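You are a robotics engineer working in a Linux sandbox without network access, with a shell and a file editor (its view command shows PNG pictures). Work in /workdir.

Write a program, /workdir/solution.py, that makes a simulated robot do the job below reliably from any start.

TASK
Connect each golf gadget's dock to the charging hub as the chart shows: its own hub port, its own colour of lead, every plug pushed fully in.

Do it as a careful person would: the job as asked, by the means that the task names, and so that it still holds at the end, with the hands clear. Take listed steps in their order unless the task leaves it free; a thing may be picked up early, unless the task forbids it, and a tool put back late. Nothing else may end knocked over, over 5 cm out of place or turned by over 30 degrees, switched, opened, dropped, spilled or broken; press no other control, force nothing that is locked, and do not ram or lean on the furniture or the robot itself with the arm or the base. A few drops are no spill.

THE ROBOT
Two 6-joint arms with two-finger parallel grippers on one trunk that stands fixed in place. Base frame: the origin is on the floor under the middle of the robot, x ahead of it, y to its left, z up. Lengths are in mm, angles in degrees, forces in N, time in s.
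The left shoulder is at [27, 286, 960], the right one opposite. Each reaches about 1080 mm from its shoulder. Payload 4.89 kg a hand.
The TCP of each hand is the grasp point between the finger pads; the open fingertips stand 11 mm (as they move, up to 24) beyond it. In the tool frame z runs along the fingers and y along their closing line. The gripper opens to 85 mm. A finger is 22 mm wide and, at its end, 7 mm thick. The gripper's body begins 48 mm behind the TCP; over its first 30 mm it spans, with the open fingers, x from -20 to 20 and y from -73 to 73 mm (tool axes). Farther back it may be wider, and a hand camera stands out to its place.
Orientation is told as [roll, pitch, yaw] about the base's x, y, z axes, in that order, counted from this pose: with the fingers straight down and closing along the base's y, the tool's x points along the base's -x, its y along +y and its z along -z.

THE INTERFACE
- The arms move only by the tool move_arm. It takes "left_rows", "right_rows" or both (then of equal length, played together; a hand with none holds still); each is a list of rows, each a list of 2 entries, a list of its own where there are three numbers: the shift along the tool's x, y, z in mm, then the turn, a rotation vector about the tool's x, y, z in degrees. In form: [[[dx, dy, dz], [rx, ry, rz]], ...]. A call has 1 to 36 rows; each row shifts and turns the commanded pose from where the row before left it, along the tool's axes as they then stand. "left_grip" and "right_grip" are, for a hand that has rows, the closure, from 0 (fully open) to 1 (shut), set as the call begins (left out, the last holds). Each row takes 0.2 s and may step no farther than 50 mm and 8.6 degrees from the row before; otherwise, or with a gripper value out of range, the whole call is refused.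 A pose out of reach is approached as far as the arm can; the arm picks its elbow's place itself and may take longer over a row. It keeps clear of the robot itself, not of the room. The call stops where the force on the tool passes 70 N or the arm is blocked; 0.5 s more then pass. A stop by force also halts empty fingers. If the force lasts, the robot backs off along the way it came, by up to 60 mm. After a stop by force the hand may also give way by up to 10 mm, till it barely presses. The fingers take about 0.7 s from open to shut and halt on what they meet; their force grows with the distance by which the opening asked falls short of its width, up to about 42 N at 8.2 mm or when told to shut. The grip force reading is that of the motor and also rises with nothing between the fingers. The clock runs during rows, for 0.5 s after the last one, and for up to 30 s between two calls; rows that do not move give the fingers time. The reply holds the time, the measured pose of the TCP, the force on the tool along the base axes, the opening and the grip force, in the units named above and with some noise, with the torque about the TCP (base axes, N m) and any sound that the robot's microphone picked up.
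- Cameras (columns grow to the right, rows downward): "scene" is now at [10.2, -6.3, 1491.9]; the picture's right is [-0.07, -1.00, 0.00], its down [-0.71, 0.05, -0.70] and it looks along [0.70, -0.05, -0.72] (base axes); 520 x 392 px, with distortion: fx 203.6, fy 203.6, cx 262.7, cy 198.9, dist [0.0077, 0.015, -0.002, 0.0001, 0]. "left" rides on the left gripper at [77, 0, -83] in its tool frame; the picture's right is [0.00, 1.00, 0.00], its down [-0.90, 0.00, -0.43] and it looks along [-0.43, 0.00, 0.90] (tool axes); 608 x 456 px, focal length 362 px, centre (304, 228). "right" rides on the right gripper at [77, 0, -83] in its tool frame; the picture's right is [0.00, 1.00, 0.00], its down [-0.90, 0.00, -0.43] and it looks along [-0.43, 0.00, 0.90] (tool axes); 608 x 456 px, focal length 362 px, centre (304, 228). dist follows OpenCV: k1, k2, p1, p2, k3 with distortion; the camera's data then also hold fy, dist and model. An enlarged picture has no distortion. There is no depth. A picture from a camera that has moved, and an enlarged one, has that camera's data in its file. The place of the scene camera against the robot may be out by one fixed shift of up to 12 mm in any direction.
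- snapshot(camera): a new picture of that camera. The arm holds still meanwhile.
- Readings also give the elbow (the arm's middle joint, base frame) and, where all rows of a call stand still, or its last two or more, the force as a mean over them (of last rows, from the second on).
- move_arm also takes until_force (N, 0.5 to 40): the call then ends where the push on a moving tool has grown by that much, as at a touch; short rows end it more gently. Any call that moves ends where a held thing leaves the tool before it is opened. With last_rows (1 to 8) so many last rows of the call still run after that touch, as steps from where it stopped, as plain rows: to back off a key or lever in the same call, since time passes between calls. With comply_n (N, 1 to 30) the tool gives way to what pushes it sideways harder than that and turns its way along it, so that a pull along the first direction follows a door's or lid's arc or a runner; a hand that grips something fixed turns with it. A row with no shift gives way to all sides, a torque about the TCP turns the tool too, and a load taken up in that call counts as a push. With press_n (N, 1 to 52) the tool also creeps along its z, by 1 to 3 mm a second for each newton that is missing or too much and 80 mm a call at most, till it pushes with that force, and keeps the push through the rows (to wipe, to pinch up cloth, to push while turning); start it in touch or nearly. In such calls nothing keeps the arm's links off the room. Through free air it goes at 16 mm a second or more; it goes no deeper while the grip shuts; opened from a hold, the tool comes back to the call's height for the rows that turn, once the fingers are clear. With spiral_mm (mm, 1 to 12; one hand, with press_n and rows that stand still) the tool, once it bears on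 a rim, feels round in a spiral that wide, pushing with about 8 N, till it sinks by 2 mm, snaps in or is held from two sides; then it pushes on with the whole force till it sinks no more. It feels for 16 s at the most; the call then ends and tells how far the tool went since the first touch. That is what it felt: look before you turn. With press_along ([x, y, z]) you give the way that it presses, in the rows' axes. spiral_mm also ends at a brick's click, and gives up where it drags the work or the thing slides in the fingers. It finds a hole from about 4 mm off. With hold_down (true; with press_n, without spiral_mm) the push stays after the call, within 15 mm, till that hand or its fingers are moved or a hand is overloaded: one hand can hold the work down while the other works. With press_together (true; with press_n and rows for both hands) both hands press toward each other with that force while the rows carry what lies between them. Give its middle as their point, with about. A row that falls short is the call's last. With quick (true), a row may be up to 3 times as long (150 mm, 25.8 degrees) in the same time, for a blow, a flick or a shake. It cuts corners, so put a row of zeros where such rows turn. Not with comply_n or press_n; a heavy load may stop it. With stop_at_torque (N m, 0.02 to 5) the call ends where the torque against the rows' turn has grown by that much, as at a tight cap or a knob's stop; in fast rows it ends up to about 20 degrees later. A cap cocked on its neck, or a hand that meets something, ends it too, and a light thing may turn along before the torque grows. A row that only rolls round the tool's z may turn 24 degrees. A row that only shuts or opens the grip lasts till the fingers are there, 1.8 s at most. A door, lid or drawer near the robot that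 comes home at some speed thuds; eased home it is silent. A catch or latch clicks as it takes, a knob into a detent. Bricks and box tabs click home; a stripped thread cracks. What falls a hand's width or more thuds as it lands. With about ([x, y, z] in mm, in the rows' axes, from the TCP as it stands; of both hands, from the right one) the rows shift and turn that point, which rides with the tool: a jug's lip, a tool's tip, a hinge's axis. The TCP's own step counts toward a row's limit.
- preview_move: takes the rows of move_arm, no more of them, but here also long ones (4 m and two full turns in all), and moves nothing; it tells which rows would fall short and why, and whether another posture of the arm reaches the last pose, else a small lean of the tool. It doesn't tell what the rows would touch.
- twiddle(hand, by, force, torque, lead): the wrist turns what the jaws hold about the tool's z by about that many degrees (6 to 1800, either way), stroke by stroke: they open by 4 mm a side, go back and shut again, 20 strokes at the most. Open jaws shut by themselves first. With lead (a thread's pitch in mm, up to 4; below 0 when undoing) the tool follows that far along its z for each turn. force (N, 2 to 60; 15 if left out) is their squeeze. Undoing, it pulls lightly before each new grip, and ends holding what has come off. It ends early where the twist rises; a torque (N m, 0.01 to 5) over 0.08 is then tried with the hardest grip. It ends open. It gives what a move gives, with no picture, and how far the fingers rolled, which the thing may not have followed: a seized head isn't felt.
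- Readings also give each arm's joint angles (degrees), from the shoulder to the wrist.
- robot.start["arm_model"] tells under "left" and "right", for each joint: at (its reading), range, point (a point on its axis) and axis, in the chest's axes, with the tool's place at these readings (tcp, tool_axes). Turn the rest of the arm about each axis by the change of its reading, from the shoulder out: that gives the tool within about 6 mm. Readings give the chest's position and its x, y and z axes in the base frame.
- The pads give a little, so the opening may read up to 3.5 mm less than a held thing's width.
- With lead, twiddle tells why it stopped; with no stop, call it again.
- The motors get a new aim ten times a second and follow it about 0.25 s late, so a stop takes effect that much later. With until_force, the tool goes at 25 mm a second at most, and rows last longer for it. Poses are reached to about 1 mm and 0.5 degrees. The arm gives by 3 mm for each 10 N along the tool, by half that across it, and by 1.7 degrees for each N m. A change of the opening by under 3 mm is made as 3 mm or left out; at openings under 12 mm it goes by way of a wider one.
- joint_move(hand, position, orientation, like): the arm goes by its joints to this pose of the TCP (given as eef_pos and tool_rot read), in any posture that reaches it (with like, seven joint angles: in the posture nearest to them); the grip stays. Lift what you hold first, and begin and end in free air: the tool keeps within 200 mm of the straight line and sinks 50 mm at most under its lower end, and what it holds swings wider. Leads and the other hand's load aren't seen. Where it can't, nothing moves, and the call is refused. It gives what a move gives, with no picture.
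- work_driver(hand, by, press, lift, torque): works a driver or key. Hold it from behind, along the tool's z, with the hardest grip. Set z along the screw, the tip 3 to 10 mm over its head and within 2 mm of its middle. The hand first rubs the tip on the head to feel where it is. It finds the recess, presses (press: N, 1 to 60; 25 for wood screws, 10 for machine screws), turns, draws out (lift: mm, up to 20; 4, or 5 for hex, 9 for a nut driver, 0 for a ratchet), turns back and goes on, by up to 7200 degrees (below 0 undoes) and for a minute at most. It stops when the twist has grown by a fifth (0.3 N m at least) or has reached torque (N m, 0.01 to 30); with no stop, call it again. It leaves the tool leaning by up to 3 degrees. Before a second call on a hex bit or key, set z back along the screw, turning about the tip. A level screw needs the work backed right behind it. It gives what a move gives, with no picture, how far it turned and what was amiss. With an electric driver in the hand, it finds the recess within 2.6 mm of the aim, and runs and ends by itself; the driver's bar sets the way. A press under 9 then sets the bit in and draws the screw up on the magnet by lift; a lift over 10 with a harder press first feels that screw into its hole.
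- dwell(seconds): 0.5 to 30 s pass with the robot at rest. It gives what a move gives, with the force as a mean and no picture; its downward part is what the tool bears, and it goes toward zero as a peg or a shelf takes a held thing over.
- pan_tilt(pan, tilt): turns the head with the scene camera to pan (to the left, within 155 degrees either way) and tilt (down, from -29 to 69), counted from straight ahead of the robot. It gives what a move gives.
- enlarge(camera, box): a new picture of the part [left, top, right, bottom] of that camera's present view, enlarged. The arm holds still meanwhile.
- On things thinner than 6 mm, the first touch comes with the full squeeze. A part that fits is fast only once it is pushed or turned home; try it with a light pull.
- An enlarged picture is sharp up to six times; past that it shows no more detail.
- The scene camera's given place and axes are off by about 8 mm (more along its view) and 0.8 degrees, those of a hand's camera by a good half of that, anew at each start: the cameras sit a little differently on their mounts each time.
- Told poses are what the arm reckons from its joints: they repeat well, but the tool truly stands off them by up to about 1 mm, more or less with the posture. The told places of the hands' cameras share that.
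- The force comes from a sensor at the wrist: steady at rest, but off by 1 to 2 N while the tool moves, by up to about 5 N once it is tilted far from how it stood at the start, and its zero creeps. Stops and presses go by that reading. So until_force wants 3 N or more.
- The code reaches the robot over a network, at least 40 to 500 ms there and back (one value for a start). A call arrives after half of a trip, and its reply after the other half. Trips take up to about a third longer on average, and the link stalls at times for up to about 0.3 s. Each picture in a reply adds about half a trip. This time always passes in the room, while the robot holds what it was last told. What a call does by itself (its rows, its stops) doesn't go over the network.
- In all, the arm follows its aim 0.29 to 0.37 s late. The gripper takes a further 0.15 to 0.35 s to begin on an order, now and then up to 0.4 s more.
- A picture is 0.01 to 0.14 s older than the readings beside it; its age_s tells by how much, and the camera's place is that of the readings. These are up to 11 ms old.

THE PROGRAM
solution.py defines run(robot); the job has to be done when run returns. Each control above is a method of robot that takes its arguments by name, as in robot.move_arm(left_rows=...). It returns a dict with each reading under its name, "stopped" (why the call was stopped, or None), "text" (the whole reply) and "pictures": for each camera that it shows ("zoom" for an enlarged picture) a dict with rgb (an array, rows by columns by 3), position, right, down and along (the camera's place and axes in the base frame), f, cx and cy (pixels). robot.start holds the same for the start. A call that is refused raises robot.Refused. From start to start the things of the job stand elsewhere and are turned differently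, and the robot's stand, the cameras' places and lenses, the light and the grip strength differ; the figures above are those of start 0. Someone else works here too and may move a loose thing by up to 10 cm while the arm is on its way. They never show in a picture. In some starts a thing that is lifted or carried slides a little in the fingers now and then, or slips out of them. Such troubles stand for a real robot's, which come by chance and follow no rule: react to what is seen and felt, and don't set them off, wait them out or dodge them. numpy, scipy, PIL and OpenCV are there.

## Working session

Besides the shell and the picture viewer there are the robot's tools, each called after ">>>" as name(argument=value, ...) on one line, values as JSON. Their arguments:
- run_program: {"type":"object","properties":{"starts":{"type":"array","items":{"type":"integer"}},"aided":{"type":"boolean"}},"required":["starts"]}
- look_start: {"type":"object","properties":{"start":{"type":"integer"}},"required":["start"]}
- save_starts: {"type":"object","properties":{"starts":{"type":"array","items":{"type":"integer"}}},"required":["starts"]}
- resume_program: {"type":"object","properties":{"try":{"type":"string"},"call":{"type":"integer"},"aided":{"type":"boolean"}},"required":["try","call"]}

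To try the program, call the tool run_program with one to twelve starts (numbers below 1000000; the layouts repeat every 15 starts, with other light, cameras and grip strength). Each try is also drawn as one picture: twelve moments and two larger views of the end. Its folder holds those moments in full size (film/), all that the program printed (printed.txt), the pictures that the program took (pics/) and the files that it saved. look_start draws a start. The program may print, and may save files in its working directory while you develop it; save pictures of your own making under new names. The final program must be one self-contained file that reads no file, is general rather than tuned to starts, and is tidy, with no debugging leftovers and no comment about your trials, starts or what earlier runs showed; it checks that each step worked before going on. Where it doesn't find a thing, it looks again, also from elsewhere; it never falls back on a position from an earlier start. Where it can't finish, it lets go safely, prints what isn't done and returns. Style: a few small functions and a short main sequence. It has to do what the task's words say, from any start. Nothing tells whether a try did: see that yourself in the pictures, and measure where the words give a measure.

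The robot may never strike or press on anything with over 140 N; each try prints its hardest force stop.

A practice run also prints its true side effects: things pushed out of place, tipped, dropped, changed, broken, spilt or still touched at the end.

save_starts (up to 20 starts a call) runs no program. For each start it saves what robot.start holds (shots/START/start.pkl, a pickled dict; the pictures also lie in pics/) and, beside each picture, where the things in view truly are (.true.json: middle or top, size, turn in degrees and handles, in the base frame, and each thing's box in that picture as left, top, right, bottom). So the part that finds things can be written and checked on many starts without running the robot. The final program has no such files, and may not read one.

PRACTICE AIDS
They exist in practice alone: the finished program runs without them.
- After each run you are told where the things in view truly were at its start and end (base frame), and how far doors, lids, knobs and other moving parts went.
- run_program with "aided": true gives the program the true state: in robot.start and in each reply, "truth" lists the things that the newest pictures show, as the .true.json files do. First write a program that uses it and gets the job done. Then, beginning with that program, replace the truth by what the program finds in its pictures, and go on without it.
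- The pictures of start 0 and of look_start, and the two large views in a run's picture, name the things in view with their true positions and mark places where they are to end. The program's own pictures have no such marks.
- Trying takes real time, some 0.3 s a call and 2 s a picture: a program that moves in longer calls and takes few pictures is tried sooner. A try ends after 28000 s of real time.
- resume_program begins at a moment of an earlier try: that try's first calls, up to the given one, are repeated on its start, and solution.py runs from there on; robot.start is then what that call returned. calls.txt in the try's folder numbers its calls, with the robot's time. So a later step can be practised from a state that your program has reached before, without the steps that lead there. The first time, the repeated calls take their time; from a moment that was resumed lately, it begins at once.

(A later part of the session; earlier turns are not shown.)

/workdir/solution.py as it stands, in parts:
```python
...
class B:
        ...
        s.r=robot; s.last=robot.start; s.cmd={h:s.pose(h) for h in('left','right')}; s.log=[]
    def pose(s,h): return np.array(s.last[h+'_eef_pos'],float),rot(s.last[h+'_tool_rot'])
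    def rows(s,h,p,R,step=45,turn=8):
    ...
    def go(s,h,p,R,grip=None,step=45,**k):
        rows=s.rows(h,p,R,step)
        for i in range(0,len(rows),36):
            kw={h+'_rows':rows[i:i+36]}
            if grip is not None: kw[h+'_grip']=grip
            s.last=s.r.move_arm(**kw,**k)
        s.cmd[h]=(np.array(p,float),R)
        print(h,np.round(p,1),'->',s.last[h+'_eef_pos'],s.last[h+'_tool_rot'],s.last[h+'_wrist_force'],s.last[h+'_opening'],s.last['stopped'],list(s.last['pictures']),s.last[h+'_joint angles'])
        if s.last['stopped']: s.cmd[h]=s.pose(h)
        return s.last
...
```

View /workdir/v/a.png

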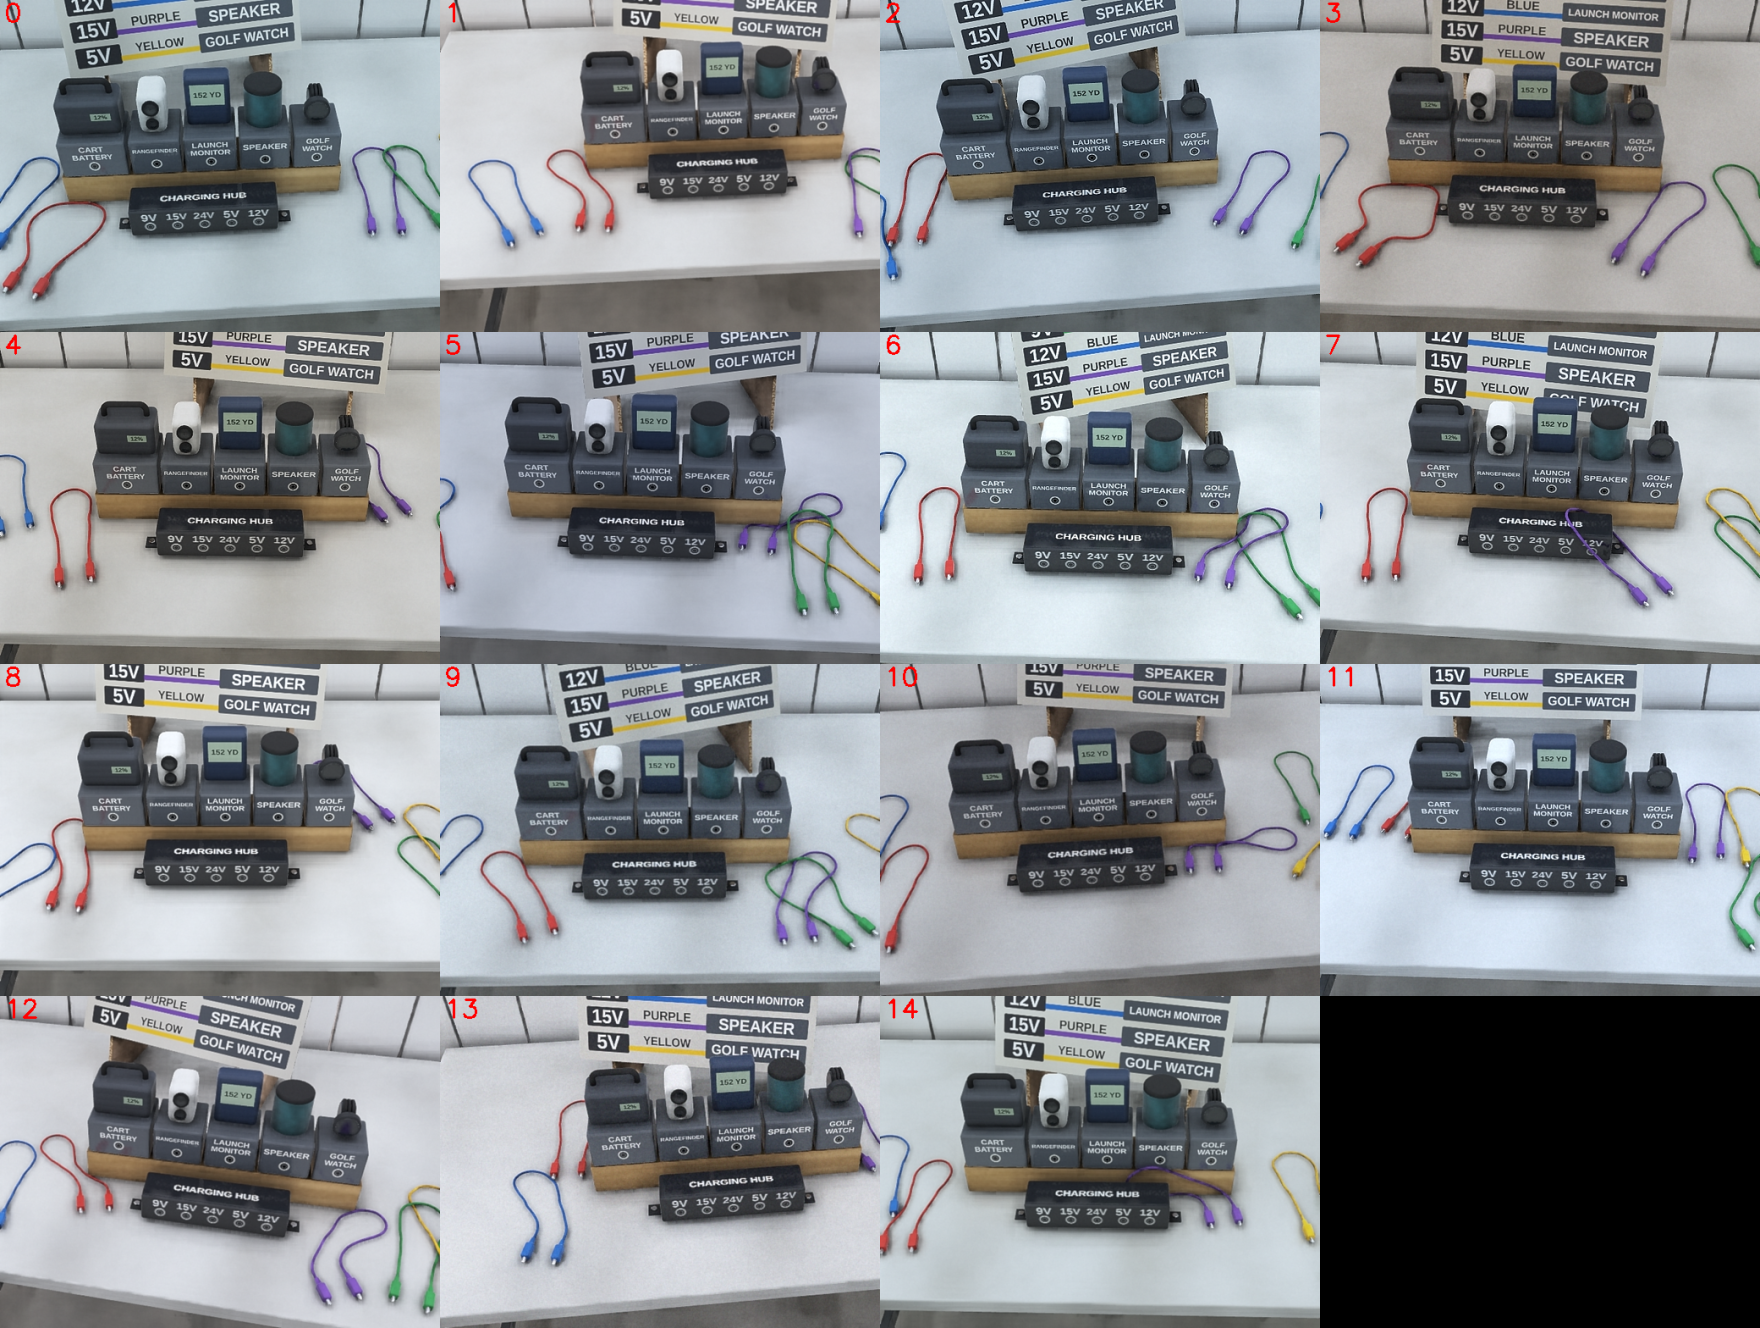

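View /workdir/v/b.png

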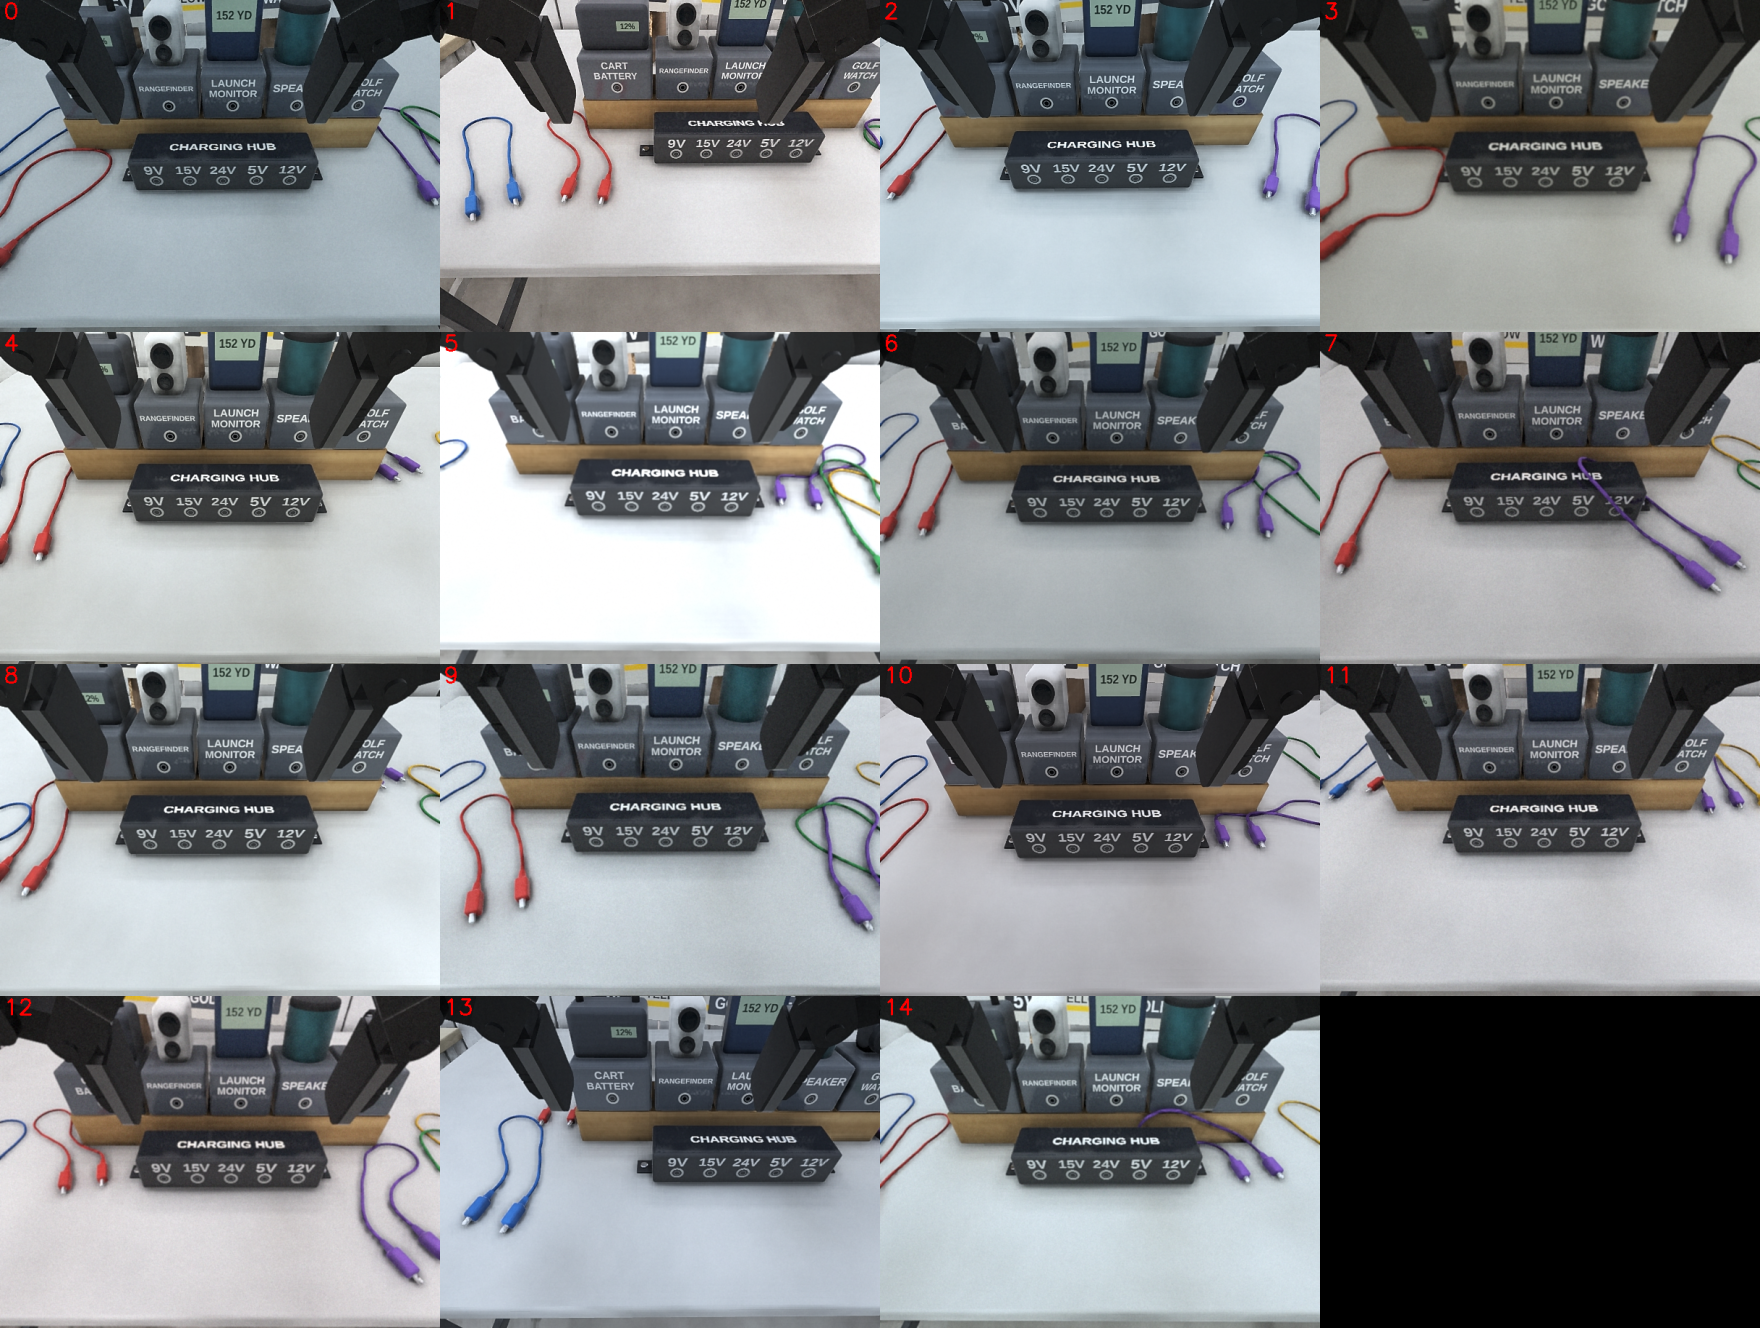

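```bash
cd /workdir; mkdir -p src; cat > src/a_base.py <<'EOF'
"""Connects each golf gadget's dock to the charging hub as the chart shows. Lengths in mm, angles in degrees."""
from collections import namedtuple

import cv2
import numpy as np
from scipy.optimize import least_squares, linear_sum_assignment
from scipy.spatial.transform import Rotation

UP = np.array([0.0, 0.0, 1.0])
SIDE = {"left": 1, "right": -1}
FINGERS_DOWN = np.diag([-1.0, 1.0, -1.0])

# The hand: its camera and the point between the fingertips that takes a plug's axis, in tool axes.
CAMERA = np.array([77.0, 0.0, -83.0])
CAMERA_AXIS = np.array([-0.431, 0.0, 0.902])
FINGERTIP = 24.0

# The rig in its own frame: the origin is on the table under the hub's middle port, x points into the sockets.
SOCKETS = np.array([[0, y, 20] for y in (84, 42, 0, -42, -84)]
                   + [[84, y, 75] for y in (169.5, 71.5, -13.5, -98, -181)], float)


# ---------------------------------------------------------------- geometry

def unit(v):
    return v / np.linalg.norm(v, axis=-1, keepdims=True)


def wrap(angle):
    return (angle + 180) % 360 - 180


def turn(axis, angle):
    return Rotation.from_euler(axis, angle, degrees=True).as_matrix()


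def heading(v):
    return np.degrees(np.arctan2(v[1], v[0]))


class Pose(namedtuple("Pose", "at yaw lean roll", defaults=(0.0, 0.0))):
    """A pose of the TCP. With lean the hand tips back toward its camera; yaw counts whole turns of the wrist."""

    @property
    def axes(self):
        return Rotation.from_euler("ZXY", [self.yaw, self.roll, -self.lean], degrees=True).as_matrix() @ FINGERS_DOWN

    def moved(self, by):
        return self._replace(at=self.at + by)

    def toward(self, other, share):
        return Pose(*(a + (b - a) * share for a, b in zip(self, other)))


def aim(target, distance, yaw, lean):
    """The pose from which the hand's camera has the target in the middle of its picture."""
    pose = Pose(np.zeros(3), yaw, lean)
    return pose.moved(target - pose.axes @ (CAMERA + distance * CAMERA_AXIS))


class View:
    """A picture with its camera. mount corrects the told camera: a shift and a turn in the camera's own axes."""

    def __init__(self, picture, mount=np.zeros(6)):
        self.picture, self.rgb, self.f = picture, picture["rgb"], picture["f"]
        told = np.column_stack([unit(np.asarray(picture[k], float)) for k in ("right", "down", "along")])
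        self.at = picture["position"] + told @ mount[:3]
        self.axes = told @ Rotation.from_rotvec(mount[3:], degrees=True).as_matrix()
        self.centre = np.array([picture["cx"], picture["cy"]]) - 0.5

    def project(self, points):
        local = (points - self.at) @ self.axes
        return self.f * local[..., :2] / np.maximum(local[..., 2:], 1.0) + self.centre

    def on_plane(self, pixels, point, normal=UP):
        flat = (np.asarray(pixels, float) - self.centre) / self.f
        rays = flat @ self.axes[:, :2].T + self.axes[:, 2]
        return self.at + rays * ((point - self.at) @ normal / (rays @ normal))[..., None]

    def sample(self, points, image=None):
        pixels = self.project(points).astype(np.float32)
        return cv2.remap(self.rgb if image is None else image, pixels[..., 0], pixels[..., 1], cv2.INTER_LINEAR)

    def grey(self):
        return self.rgb.astype(np.float32).mean(axis=2)


def grid(centre, right, down, half_width, half_height, step):
    """Points of a plane, laid out as the pixels of a picture of it."""
    u, v = (np.arange(-round(half / step), round(half / step) + 1) * step for half in (half_width, half_height))
    return centre + u[None, :, None] * right + v[:, None, None] * down


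EOF
cat > src/b_rig.py <<'EOF'
# ---------------------------------------------------------------- the hub and the docks

class Rig:
    """Where the hub and the row of docks stand; origin[2] is the height of the table."""

    def __init__(self, origin, yaw, offsets=0.0):
        self.origin, self.yaw, self.axes = np.asarray(origin, float), yaw, turn("z", yaw)
        self.inward, self.left = self.axes[:, 0], self.axes[:, 1]
        self.sockets = self.world(SOCKETS + offsets)

    def world(self, points):
        return self.origin + np.asarray(points, float) @ self.axes.T

    def local(self, points):
        return (points - self.origin) @ self.axes


def ring_scores(view, points, step):
    """How much each point of a grid on an upright face looks like the middle of a socket's white ring."""
    half = round(9.5 / step)
    radius = np.hypot(*np.mgrid[-half:half + 1, -half:half + 1]) * step
    ring = np.exp(-((radius - 6.6) / 1.4) ** 2).astype(np.float32)
    face = cv2.copyMakeBorder(view.sample(points, view.grey()), half, half, half, half, cv2.BORDER_REPLICATE)
    contrast = cv2.matchTemplate(face, (ring - ring.mean()) / np.abs(ring - ring.mean()).sum(), cv2.TM_CCORR)
    return cv2.matchTemplate(face, ring, cv2.TM_CCOEFF_NORMED) * np.clip(contrast / 4, 0, 1)


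def spot_rig(view, around):
    """The rig whose sockets best explain the rings in a distant picture, or None."""
    points = grid(around, np.array([0, -1.0, 0]), -UP, 450, 350, 1.0)
    score = ring_scores(view, points, 1.0)
    peaks = np.argwhere((score == cv2.dilate(score, np.ones((9, 9)))) & (score > 0.3))
    peaks = peaks[np.argsort(-score[tuple(peaks.T)])[:40]]
    rings = view.project(points[tuple(peaks.T)])
    rays = view.on_plane(rings, view.at - UP) - view.at
    best, most = None, 6.0
    for first, last in ((0, 4), (5, 9), (6, 8)):
        span = SOCKETS[first] - SOCKETS[last]
        for a, b in np.argwhere(rays[:, None, 1] - rays[None, :, 1] > 0.05):
            yaw = heading(rays[a] - rays[b]) - 90
            if abs(yaw) < 25:
                socket = view.at + rays[a] * np.linalg.norm(span) / np.linalg.norm(rays[a] - rays[b])
                rig = Rig(socket - turn("z", yaw) @ SOCKETS[first], yaw)
                miss = np.linalg.norm(view.project(rig.sockets)[:, None] - rings, axis=2).min(axis=1)
                count = np.exp(-(miss * np.linalg.norm(socket - view.at) / view.f / 5) ** 2).sum()
                if count > most:
                    best, most = rig, count
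    return best


def find_rings(view, rig, reach):
    """{socket: pixel} for the rings of a close picture, each row of them sought within reach of its place."""
    step, found = 0.4, {}
    for row in (range(5), range(5, 10)):
        patches = [grid(rig.sockets[i], -rig.left, -UP, reach + 10, reach + 10, step) for i in row]
        scores = [ring_scores(view, patch, step) for patch in patches]
        total = sum(cv2.dilate(np.maximum(s, 0) ** 2, np.ones((9, 9))) for s in scores)
        shift = np.unravel_index(cv2.GaussianBlur(total, (0, 0), 2).argmax(), total.shape)
        near = np.hypot(*(np.indices(total.shape) - np.reshape(shift, (2, 1, 1)))) * step < 4
        for i, patch, score in zip(row, patches, scores):
            top = (score * near).max()
            weight = np.maximum(score * near - 0.85 * top, 0)
            if top > 0.7:
                found[i] = view.project(np.tensordot(weight, patch, 2) / weight.sum())
    return found


def adjust(rig, sightings):
    """The rig and both camera mounts that best fit the sightings, a list of (hand, picture, rings)."""
    def unpack(x):
        return Rig(x[:3], x[3], x[16:].reshape(10, 3)), {"left": x[4:10], "right": x[10:16]}

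    def misfit(x):
        trial, mounts = unpack(x)
        parts = [x[4:16] / np.tile([4, 4, 4, 0.5, 0.5, 0.5], 2), x[16:] / 0.5]
        for hand, picture, rings in sightings:
            seen = View(picture, mounts[hand]).project(trial.sockets[list(rings)])
            parts.append((seen - list(rings.values())).ravel())
        return np.concatenate(parts)

    fit = least_squares(misfit, np.r_[rig.origin, rig.yaw, np.zeros(42)], loss="soft_l1", f_scale=2.0)
    return unpack(fit.x)


EOF
cat > t_rig.py <<'EOF'
import pickle,glob,time
exec(open('src/a_base.py').read()+open('src/b_rig.py').read())
for i in range(15):
    L=pickle.load(open(glob.glob(f'runs/00[56]_start{i}/log.pkl')[0],'rb'))
    t=time.time();rig=spot_rig(View(L[1]),np.array([800.,0,800])); t1=time.time()-t
    if rig is None: print(i,None); continue
    v=View(L[5]); r=find_rings(v,rig,25)
    rig2,m=adjust(rig,[('left',L[5],r)])
    print(i,rig.origin.round(1),round(rig.yaw,1),list(r),rig2.origin.round(1),round(rig2.yaw,1),np.abs(View(L[5],m['left']).project(rig2.sockets[list(r)])-list(r.values())).max().round(2),round(t1,2),round(time.time()-t,2))
EOF
python3 t_rig.py
```

```text
0 [726.3  57.5 753.5] 0.0 [0, 1, 2, 7, 8] [739.1  47.8 738.2] -0.0 0.22 0.22 0.43Traceback (most recent call last):
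  File "/workdir/t_rig.py", line 8, in <module>
    rig2,m=adjust(rig,[('left',L[5],r)])
           ~~~~~~^^^^^^^^^^^^^^^^^^^^^^^
  File "<string>", line 174, in adjust
    return func(*args, **kwargs)
    vector_fun = VectorFunction(
        fun_wrapped,
    ...<6 lines>...
        workers=workers
    )
    self._update_fun()
    ~~~~~~~~~~~~~~~~^^
    self.f = self.fun_wrapped(xp_copy(self.x))
             ~~~~~~~~~~~~~~~~^^^^^^^^^^^^^^^^^
    return np.atleast_1d(self.fun(x))
                         ~~~~~~~~^^^
    return self.f(x, *self.args, **self.kwargs)
           ~~~~~~^^^^^^^^^^^^^^^^^^^^^^^^^^^^^^
  File "<string>", line 171, in misfit
ValueError: operands could not be broadcast together with shapes (0,2) (0,) 
```

```bash
cd /workdir; cat > t_rig2.py <<'EOF'
import pickle,glob,time
exec(open('src/a_base.py').read()+open('src/b_rig.py').read())
rows=[]
for i in [1,3,5,7]:
    L=pickle.load(open(glob.glob(f'runs/00[56]_start{i}/log.pkl')[0],'rb'))
    rig=spot_rig(View(L[1]),np.array([800.,0,800])); print(rig.origin,rig.yaw)
    v=View(L[5]); ims=[]
    for s in rig.sockets:
        p=grid(s,-rig.left,-UP,35,35,0.4); sc=ring_scores(v,p,0.4); ims.append(v.sample(p)[:,:,::-1]); print(round(float(sc.max()),2),end=' ')
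    print(); rows.append(np.hstack(ims))
cv2.imwrite('v/a.png',np.vstack(rows))
EOF
python3 t_rig2.py
```

```text
[809.87643332 -63.63940061 745.52072914] -0.3726656788474685
0.42 0.44 0.48 0.46 0.45 0.37 0.38 0.43 0.32 0.41 
[735.34755382  55.91643291 761.59443635] -0.0034821897338730423
0.7 0.7 0.68 0.67 0.7 0.2 0.65 0.65 0.64 0.2 
[732.77935897  57.37908638 761.69630855] 0.4244122277652025
0.95 0.95 0.94 0.94 0.93 0.43 0.89 0.86 0.85 0.86 
[755.11460043  29.69940007 740.58137504] -0.9772560365844498
0.43 0.43 0.4 0.44 0.57 0.33 0.39 0.41 0.46 0.39 
```

View /workdir/v/a.png

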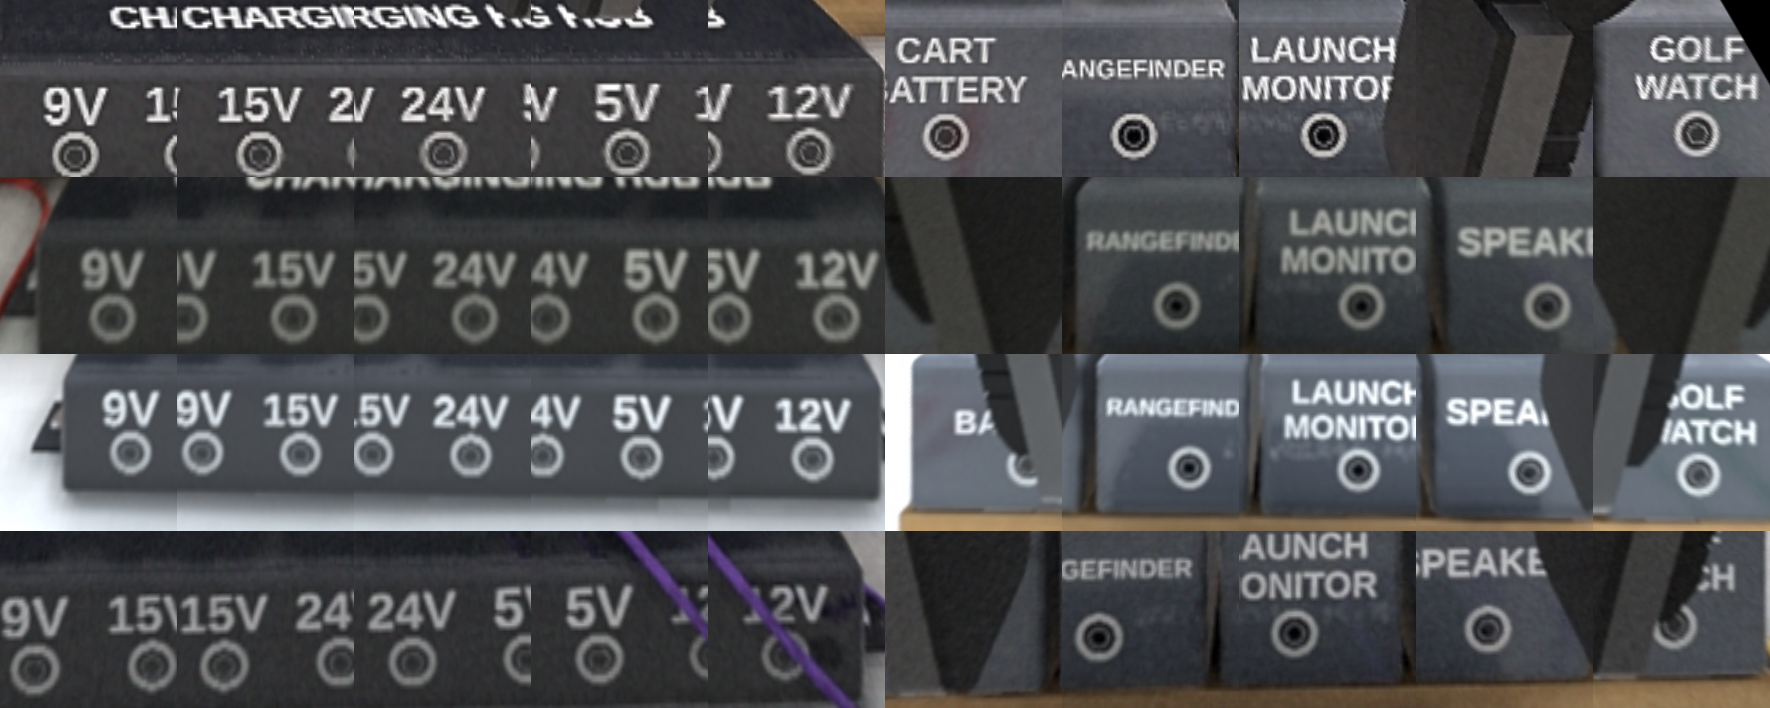

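```bash
cd /workdir; python3 - <<'EOF'
s=open('src/b_rig.py').read()
s=s.replace("(radius - 6.6) / 1.4","(radius - 7.3) / 1.4").replace("round(9.5 / step)","round(10 / step)")
s=s.replace("    score = ring_scores(view, points, 1.0)\n","    score = np.max([ring_scores(view, points, step) for step in (0.77, 0.88, 1.0, 1.14, 1.3)], axis=0)\n")
s=s.replace("(score > 0.3))","(score > 0.4))").replace("best, most = None, 6.0","best, most = None, 5.5")
open('src/b_rig.py','w').write(s)
EOF
cat > t_rig.py <<'EOF'
import pickle,glob,time
exec(open('src/a_base.py').read()+open('src/b_rig.py').read())
for i in range(15):
    L=pickle.load(open(glob.glob(f'runs/00[56]_start{i}/log.pkl')[0],'rb'))
    t=time.time();rig0=spot_rig(View(L[1]),np.array([800.,0,800])); t1=time.time()-t
    v=View(L[5]);rig=spot_rig(v,rig0.world([40,0,50]))
    if rig is None: print(i,None); continue
    r=find_rings(v,rig,8)
    rig2,m=adjust(rig,[('left',L[5],r)])
    sc=[round(float(ring_scores(v,grid(s,-rig.left,-UP,13,13,.4),.4).max()),2) for s in rig2.sockets]
    print(i,rig0.origin.round(1),rig.origin.round(1),round(rig.yaw,1),list(r),rig2.origin.round(1),round(rig2.yaw,1),np.abs(View(L[5],m['left']).project(rig2.sockets[list(r)])-list(r.values())).max().round(2),round(time.time()-t,2),sc[2],sc[7])
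EOF
python3 t_rig.py
```

```text
0 [727.4  58.  752.8] [738.2  48.  738.8] -0.0 [0, 1, 2, 3, 4, 6, 7, 8, 9] [739.4  48.  737.4] 0.0 0.7 1.13 0.95 0.91
1 [809.9 -63.6 745.5] [791.9 -56.8 736.7] -0.0 [0, 1, 2, 3, 4, 5, 6, 7, 9] [790.6 -56.8 736.5] 0.2 0.5 1.06 0.93 0.91
2 [750.3  56.9 740.3] [735.3  48.2 746.4] 0.6 [0, 1, 2, 3, 4, 6, 7, 8, 9] [737.1  50.  744.1] 0.1 0.7 1.09 0.94 0.89
3 [735.3  55.9 761.6] [725.   44.1 751.9] -0.6 [0, 1, 2, 3, 4, 6, 7, 8] [725.6  43.5 750.3] -0.2 0.67 1.09 0.94 0.93
4 [748.1  15.  753. ] [737.3  44.2 742.1] -0.3 [0, 1, 2, 3, 4, 6, 7, 8, 9] [735.9  44.7 743.1] -0.5 0.7 1.1 0.95 0.91
5 [735.9  57.  758.7] [745.8  45.9 743. ] -0.7 [0, 1, 2, 3, 4, 6, 7, 8, 9] [745.3  45.5 742.4] -0.5 0.71 1.09 0.95 0.93
6 [724.5  31.  735.7] [739.5  40.4 737.4] -0.0 [0, 1, 2, 3, 4, 6, 7, 8] [738.9  40.9 737.5] -0.2 0.68 1.1 0.96 0.94
7 [754.7  28.6 740.9] [733.4  42.6 747.5] 0.7 [0, 1, 2, 3, 4, 6, 7, 8] [732.   43.  747.9] 0.3 0.73 0.76 0.96 0.93
8 [747.5  36.6 753.5] [736.   50.6 745.7] -0.0 [0, 1, 2, 3, 4, 6, 7, 8, 9] [734.1  51.  746.6] -0.1 0.73 0.7 0.96 0.94
9 [740.   41.2 729.2] [735.1  44.5 748.7] 0.0 [0, 1, 2, 3, 4, 6, 7, 8, 9] [734.3  44.4 749. ] -0.2 0.7 0.77 0.96 0.93
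10 [753.1  45.  746.9] [734.3  43.6 739.4] 0.5 [0, 1, 2, 3, 4, 6, 7, 8, 9] [733.3  44.4 740.1] 0.0 0.59 0.73 0.95 0.89
11 [747.4  24.5 741.1] [741.2  44.1 741.4] 0.5 [0, 1, 2, 3, 4, 6, 7, 8, 9] [738.9  45.8 742.9] -0.1 0.67 0.76 0.96 0.94
12 [735.4  34.2 740.2] [738.7  36.7 736.9] 0.0 [0, 1, 2, 3, 4, 6, 7, 8] [737.4  37.2 737.1] -0.3 0.72 0.74 0.94 0.93
13 [743.7 -82.  747.3] [748.2 -54.9 737.9] 0.0 [0, 1, 2, 3, 4, 5, 6, 7, 8, 9] [746.5 -55.3 738.9] 0.1 0.62 0.75 0.94 0.83
14 [747.1  36.6 729.7] [743.2  42.3 739.9] 0.3 [0, 1, 2, 3, 4, 6, 7, 8, 9] [741.9  43.8 740.6] -0.3 0.71 0.76 0.95 0.94
```

```bash
cd /workdir; cat > src/c_arm.py <<'EOF'
# ---------------------------------------------------------------- the arms

def wrist(hand, pose):
    """(how far the arm is stretched, the angle of its last joint, its first wrist joint's place) at this pose."""
    axes, base = pose.axes, np.array([60.0, 420.0 * SIDE[hand], 960.0])
    centre = pose.at - 242 * axes[:, 2] - base
    pan = heading(centre) + SIDE[hand] * np.degrees(np.arcsin(min(134 / np.hypot(*centre[:2]), 1)))
    normal = turn("z", pan)[:, 1]
    link = unit(np.cross(axes[:, 2], normal))
    joint = centre - 100 * link
    spin = np.degrees(np.arctan2(np.cross(link, axes[:, 0]) @ axes[:, 2], -link @ axes[:, 0]))
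    spin = pose.yaw - pan + wrap(spin - pose.yaw + pan)
    return np.linalg.norm(joint - normal * (joint @ normal)), spin, base + joint


def reachable(hand, pose):
    stretch, spin, _ = wrist(hand, pose)
    return 250 < stretch < 795 and abs(spin) < 172


def hand_balls(opening):
    """Balls (x, y, z, radius) in tool axes that together cover the hand."""
    pad = opening / 2
    half = [(x, pad + 4, z, 4) for x in (-7, 7) for z in (20, 11, 2)]
    half += [(0, pad + 7, -10, 12), (0, pad + 10, -24, 14), (0, pad / 2 + 30, -44, 15), (0, pad / 4 + 46, -64, 14),
             (0, 22, -66, 21)]
    middle = [(0, 0, z, 38) for z in (-112, -145, -180)] + [(0, 0, -242, 64)]
    middle += [(-40, 0, -94, 19), (-40, 0, -112, 19), (84, 0, -99, 22), (55, 0, -112, 12)]
    return np.array(half + [(x, -y, z, r) for x, y, z, r in half] + middle, float)


class Arm:
    def __init__(self, robot, hand):
        self.robot, self.hand, self.reply, self.mount = robot, hand, robot.start, np.zeros(6)

    def read(self, name):
        return np.array(self.reply[f"{self.hand}_{name}"], float)

    @property
    def pose(self):
        tool = Rotation.from_euler("xyz", self.read("tool_rot"), degrees=True)
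        yaw, roll, pitch = tool.as_euler("ZXY", degrees=True)
        joints = self.read("joint angles")
        wound = SIDE[self.hand] * (joints[6] - joints[0])
        return Pose(self.read("eef_pos"), wound + wrap(yaw - wound), -pitch, roll)

    def call(self, rows, opening=None, **options):
        if opening is not None:
            options[f"{self.hand}_grip"] = float(np.clip(1 - opening / 85, 0, 1))
        self.reply = self.robot.move_arm(**{f"{self.hand}_rows": rows}, **options)
        return not self.reply["stopped"]

    def move(self, *poses, step=40.0, **options):
        """Goes through the poses in straight lines; False if the move was stopped."""
        rows, last = [], self.pose
        for goal in poses:
            start = last
            count = int(max(np.linalg.norm(goal.at - start.at) / step, np.linalg.norm(np.subtract(goal[1:], start[1:])) / 7)) + 1
            for k in range(1, count + 1):
                pose = start.toward(goal, k / count)
                spin = Rotation.from_matrix(last.axes.T @ pose.axes).as_rotvec(degrees=True)
                rows.append([((pose.at - last.at) @ last.axes).tolist(), spin.tolist()])
                last = pose
        return all(self.call(rows[k:k + 36], **options) for k in range(0, len(rows), 36))

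    def settle(self, pose, step=10.0):
        """Goes to a pose close by and takes out what the arm is left off by."""
        for _ in range(3):
            if not self.move(pose, step=step):
                return False
            if np.linalg.norm(self.pose.at - pose.at) < 0.4:
                break
        return True

    def grip(self, opening):
        self.call([[[0, 0, 0], [0, 0, 0]]] * 3, opening)
        return float(self.read("opening"))

    def look(self):
        return View(self.robot.snapshot(camera=self.hand)["pictures"][self.hand], self.mount)

    def park(self):
        here = self.pose
        high = here._replace(at=np.r_[here.at[:2], max(here.at[2], 1020)])
        self.move(high, Pose(np.array([480.0, 600.0 * SIDE[self.hand], 1080.0]), 0.0))


def enlarged(robot, scene, target, width):
    """The scene camera's enlarged view of a piece of the room this wide."""
    half = scene.f * width / 2 / ((target - scene.at) @ scene.axes[:, 2]) * np.array([1, 0.75])
    size = np.array(scene.rgb.shape[1::-1])
    middle = np.clip(scene.project(target), half, size - half)
    box = np.clip(np.r_[middle - half, middle + half].round(), 0, np.r_[size, size])
    return View(robot.enlarge(camera="scene", box=[int(v) for v in box])["pictures"]["zoom"])


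EOF
cat > dbg.py <<'EOF'


# ---- development wrapper
import pickle as _pk, time as _time
_LOG = open("debug.txt", "w")
def dbg(*a):
    print(*[np.round(x, 1).tolist() if isinstance(x, (np.ndarray, float, np.floating)) else x for x in a], file=_LOG, flush=True)
class _Proxy:
    def __init__(s, r): s._r = r; s.start = r.start; s.Refused = r.Refused; s.n = 0; s.truth = r.start.get("truth")
    def __getattr__(s, name):
        f = getattr(s._r, name)
        def g(**k):
            out = f(**k); s.n += 1
            if out.get("truth") is not None and out.get("pictures"): s.truth = out["truth"]
            if name == "move_arm":
                h = "left" if "left_rows" in k else "right"
                extra = [l for l in out["text"].split("\n") if not l.startswith(("left_", "right_", "chest", "head", "time_s", "left joints", "right joints"))]
                dbg(f"  #{s.n} t={out['time_s']:.0f}", h[0], len(k[h + '_rows']), {a: (np.round(b, 2).tolist()) for a, b in k.items() if not a.endswith("rows")} or "", out[h + "_eef_pos"], out[h + "_tool_rot"], "F", out[h + "_wrist_force"], "w", out[h + "_opening"], out["stopped"] or "", extra or "")
            else:
                dbg(f"  #{s.n}", name, k)
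            return out
        return g
_run = run
def run(robot):
    _run(_Proxy(robot))
EOF
cat > e4.py <<'EOF'
def survey(robot, arms):
    for a in arms.values(): a.park()
    scene = View(robot.snapshot(camera="scene")["pictures"]["scene"])
    rig = spot_rig(enlarged(robot, scene, np.array([800., 0, 800]), 800), np.array([800., 0, 800]))
    sightings = []
    for arm in arms.values():
        s = SIDE[arm.hand]
        for k, (dist, yaw, lean, y) in enumerate([(300, 0, 22, 0), (240, -35*s, 30, 40*s), (240, 35*s, 30, -20*s), (230, 0, 0, 0), (210, 0, 42, 50*s),(200, 0, 20, -50*s)]):
            pose = aim(rig.world([20, y, 25]), dist, rig.yaw + yaw, lean)
            dbg(pose.at, wrist(arm.hand, pose)[:2])
            arm.move(pose)
            view = arm.look()
            if k == 0: rig = spot_rig(view, rig.world([40, 0, 50]))
            rings = find_rings(view, rig, 10)
            sightings.append((arm.hand, view.picture, rings))
            rig, mounts = adjust(rig, sightings)
            arm.mount = mounts[arm.hand]
            dbg(list(rings), rig.origin, rig.yaw, arm.mount)
        arm.park()
    for a in arms.values(): a.mount = mounts[a.hand]
    _pk.dump((rig.origin, rig.yaw, sightings), open('survey.pkl', 'wb'))
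    return rig
def run(robot):
    arms = {h: Arm(robot, h) for h in SIDE}
    rig = survey(robot, arms)
EOF
cat src/a_base.py src/b_rig.py src/c_arm.py e4.py dbg.py > solution.py
```

```text
(no output)
```

>>> run_program(starts=[0,1,3,7,13])

```text
start 0: the program ran to its end; ended at 58 s after 30 calls; force stops 0; side effects: none; picture: runs/007_start0/film.png
truly, at the start (base frame, mm): red lead middle [758.0, 269.0, 742.0]; red plug middle [657.0, 326.0, 746.0], turned -108.0 degrees; red plug middle [643.0, 281.0, 746.0], turned -108.0 degrees; green lead middle [854.0, -318.0, 744.0]; green plug middle [737.0, -331.0, 746.0], turned -71.0 degrees; green plug middle [739.0, -369.0, 746.0], turned -70.0 degrees; blue lead middle [862.0, 345.0, 743.0]; blue plug middle [754.0, 404.0, 746.0], turned -108.0 degrees; blue plug middle [740.0, 360.0, 746.0], turned -108.0 degrees; purple lead middle [853.0, -251.0, 743.0]; purple plug middle [735.0, -220.0, 746.0], turned -94.0 degrees; purple plug middle [731.0, -267.0, 746.0], turned -94.0 degrees; yellow lead middle [911.0, -439.0, 743.0]; yellow plug middle [802.0, -495.0, 746.0], turned -74.0 degrees
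truly, at the end (base frame, mm): red lead middle [758.0, 269.0, 742.0]; red plug middle [657.0, 326.0, 746.0], turned -108.0 degrees; red plug middle [643.0, 281.0, 746.0], turned -108.0 degrees; green lead middle [854.0, -318.0, 744.0]; green plug middle [737.0, -331.0, 746.0], turned -71.0 degrees; green plug middle [739.0, -369.0, 746.0], turned -70.0 degrees; blue lead middle [862.0, 345.0, 743.0]; blue plug middle [754.0, 404.0, 746.0], turned -108.0 degrees; blue plug middle [740.0, 360.0, 746.0], turned -108.0 degrees; purple lead middle [853.0, -251.0, 743.0]; purple plug middle [735.0, -220.0, 746.0], turned -94.0 degrees; purple plug middle [731.0, -267.0, 746.0], turned -94.0 degrees; yellow lead middle [911.0, -439.0, 743.0]; yellow plug middle [789.0, -450.0, 746.0], turned -74.0 degrees; yellow plug middle [802.0, -495.0, 746.0], turned -74.0 degrees

start 1: the program ran to its end; ended at 58 s after 30 calls; force stops 0; side effects: none; picture: runs/007_start1/film.png
truly, at the start (base frame, mm): red lead middle [850.0, 181.0, 743.0]; red plug middle [743.0, 169.0, 746.0], turned -95.0 degrees; red plug middle [739.0, 122.0, 746.0], turned -95.0 degrees; green lead middle [804.0, -345.0, 743.0]; green plug middle [691.0, -392.0, 746.0], turned -56.0 degrees; green plug middle [717.0, -431.0, 746.0], turned -56.0 degrees; blue lead middle [831.0, 315.0, 743.0]; blue plug middle [714.0, 279.0, 746.0], turned -62.0 degrees; blue plug middle [736.0, 238.0, 746.0], turned -62.0 degrees; purple lead middle [817.0, -320.0, 745.0]; purple plug middle [702.0, -273.0, 746.0], turned -96.0 degrees; purple plug middle [697.0, -320.0, 746.0], turned -96.0 degrees; yellow lead middle [884.0, -521.0, 743.0]; yellow plug middle [762.0, -504.0,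 746.0], turned -87.0 degrees; yellow plug middle [765.0, -551.0, 746.0], turned -87.0 degrees
truly, at the end (base frame, mm): red lead middle [850.0, 181.0, 743.0]; red plug middle [743.0, 169.0, 746.0], turned -95.0 degrees; red plug middle [739.0, 122.0, 746.0], turned -95.0 degrees; green lead middle [804.0, -345.0, 743.0]; green plug middle [691.0, -392.0, 746.0], turned -56.0 degrees; green plug middle [717.0, -431.0, 746.0], turned -56.0 degrees; blue lead middle [831.0, 315.0, 743.0]; blue plug middle [714.0, 279.0, 746.0], turned -62.0 degrees; blue plug middle [736.0, 238.0, 746.0], turned -62.0 degrees; purple lead middle [817.0, -320.0, 745.0]; purple plug middle [702.0, -273.0, 746.0], turned -96.0 degrees; purple plug middle [697.0, -320.0, 746.0], turned -96.0 degrees; yellow lead middle [884.0, -521.0, 743.0]; yellow plug middle [762.0, -504.0, 746.0], turned -87.0 degrees; yellow plug middle [765.0, -551.0, 746.0], turned -87.0 degrees

start 3: the program ran to its end; ended at 61 s after 30 calls; force stops 0; side effects: none; picture: runs/007_start3/film.png
truly, at the start (base frame, mm): red lead middle [768.0, 242.0, 743.0]; red plug middle [693.0, 308.0, 746.0], turned -120.0 degrees; red plug middle [669.0, 267.0, 746.0], turned -120.0 degrees; green lead middle [815.0, -319.0, 743.0]; green plug middle [693.0, -309.0, 746.0], turned -84.0 degrees; green plug middle [698.0, -356.0, 746.0], turned -84.0 degrees; blue lead middle [871.0, 402.0, 743.0]; blue plug middle [750.0, 423.0, 746.0], turned -89.0 degrees; blue plug middle [751.0, 376.0, 746.0], turned -89.0 degrees; purple lead middle [779.0, -191.0, 743.0]; purple plug middle [691.0, -104.0, 746.0], turned -120.0 degrees; purple plug middle [668.0, -145.0, 746.0], turned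 -120.0 degrees; yellow lead middle [974.0, -501.0, 743.0]; yellow plug middle [864.0, -449.0, 746.0], turned -104.0 degrees; yellow plug middle [852.0, -495.0, 746.0], turned -104.0 degrees
truly, at the end (base frame, mm): red lead middle [768.0, 242.0, 743.0]; red plug middle [693.0, 308.0, 746.0], turned -120.0 degrees; red plug middle [669.0, 267.0, 746.0], turned -120.0 degrees; green lead middle [815.0, -319.0, 743.0]; green plug middle [693.0, -309.0, 746.0], turned -84.0 degrees; green plug middle [698.0, -356.0, 746.0], turned -84.0 degrees; blue lead middle [871.0, 402.0, 743.0]; blue plug middle [750.0, 423.0, 746.0], turned -89.0 degrees; blue plug middle [751.0, 376.0, 746.0], turned -89.0 degrees; purple lead middle [779.0, -191.0, 743.0]; purple plug middle [691.0, -104.0, 746.0], turned -120.0 degrees; purple plug middle [668.0, -145.0, 746.0], turned -120.0 degrees; yellow lead middle [974.0, -501.0, 743.0]; yellow plug middle [864.0, -449.0, 746.0], turned -104.0 degrees; yellow plug middle [852.0, -495.0, 746.0], turned -104.0 degrees

start 7: the program ran to its end; ended at 60 s after 30 calls; force stops 0; side effects: none; picture: runs/007_start7/film.png
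truly, at the start (base frame, mm): red lead middle [807.0, 311.0, 743.0]; red plug middle [684.0, 314.0, 746.0], turned -80.0 degrees; red plug middle [692.0, 268.0, 746.0], turned -80.0 degrees; green lead middle [784.0, -305.0, 743.0]; green plug middle [665.0, -333.0, 746.0], turned -66.0 degrees; green plug middle [684.0, -376.0, 746.0], turned -66.0 degrees; blue lead middle [780.0, 456.0, 743.0]; blue plug middle [657.0, 453.0, 746.0], turned -78.0 degrees; blue plug middle [667.0, 407.0, 746.0], turned -78.0 degrees; purple lead middle [760.0, -58.0, 766.0]; purple plug middle [665.0, -113.0, 746.0], turned -57.0 degrees; purple plug middle [690.0, -152.0, 746.0], turned -57.0 degrees; yellow lead middle [858.0, -299.0, 744.0]; yellow plug middle [739.0, -326.0, 746.0], turned -67.0 degrees; yellow plug middle [758.0, -369.0, 746.0], turned -66.0 degrees
truly, at the end (base frame, mm): red lead middle [807.0, 311.0, 743.0]; red plug middle [684.0, 314.0, 746.0], turned -80.0 degrees; red plug middle [692.0, 268.0, 746.0], turned -80.0 degrees; green lead middle [784.0, -305.0, 743.0]; green plug middle [665.0, -333.0, 746.0], turned -66.0 degrees; green plug middle [684.0, -376.0, 746.0], turned -66.0 degrees; blue lead middle [780.0, 456.0, 743.0]; blue plug middle [657.0, 453.0, 746.0], turned -78.0 degrees; blue plug middle [667.0, 407.0, 746.0], turned -78.0 degrees; purple lead middle [760.0, -58.0, 766.0]; purple plug middle [665.0, -113.0, 746.0], turned -57.0 degrees; purple plug middle [690.0, -152.0, 746.0], turned -57.0 degrees; yellow lead middle [858.0, -299.0, 744.0]; yellow plug middle [739.0, -326.0, 746.0], turned -67.0 degrees; yellow plug middle [758.0, -369.0, 746.0], turned -66.0 degrees

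start 13: the program ran to its end; ended at 60 s after 30 calls; force stops 0; side effects: none; picture: runs/007_start13/film.png
truly, at the start (base frame, mm): red lead middle [1004.0, 215.0, 743.0]; red plug middle [885.0, 242.0, 746.0], turned -92.0 degrees; red plug middle [883.0, 195.0, 746.0], turned -92.0 degrees; green lead middle [775.0, -386.0, 743.0]; green plug middle [660.0, -344.0, 746.0], turned -99.0 degrees; green plug middle [653.0, -390.0, 746.0], turned -99.0 degrees; blue lead middle [809.0, 256.0, 743.0]; blue plug middle [698.0, 264.0, 746.0], turned -102.0 degrees; blue plug middle [688.0, 218.0, 746.0], turned -102.0 degrees; purple lead middle [963.0, -301.0, 743.0]; purple plug middle [839.0, -302.0, 746.0], turned -75.0 degrees; purple plug middle [851.0, -347.0, 746.0], turned -75.0 degrees; yellow lead middle [906.0, -606.0, 743.0]; yellow plug middle [794.0, -558.0, 746.0], turned -102.0 degrees; yellow plug middle [784.0, -604.0, 746.0], turned -102.0 degrees
truly, at the end (base frame, mm): red lead middle [1004.0, 215.0, 743.0]; red plug middle [885.0, 242.0, 746.0], turned -92.0 degrees; red plug middle [883.0, 195.0, 746.0], turned -92.0 degrees; green lead middle [775.0, -386.0, 743.0]; green plug middle [660.0, -344.0, 746.0], turned -99.0 degrees; green plug middle [653.0, -390.0, 746.0], turned -99.0 degrees; blue lead middle [809.0, 256.0, 743.0]; blue plug middle [698.0, 264.0, 746.0], turned -102.0 degrees; blue plug middle [688.0, 218.0, 746.0], turned -102.0 degrees; purple lead middle [963.0, -301.0, 743.0]; purple plug middle [839.0, -302.0, 746.0], turned -75.0 degrees; purple plug middle [851.0, -347.0, 746.0], turned -75.0 degrees; yellow lead middle [906.0, -606.0, 743.0]; yellow plug middle [794.0, -558.0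, 746.0], turned -102.0 degrees; yellow plug middle [784.0, -604.0, 746.0], turned -102.0 degrees
```

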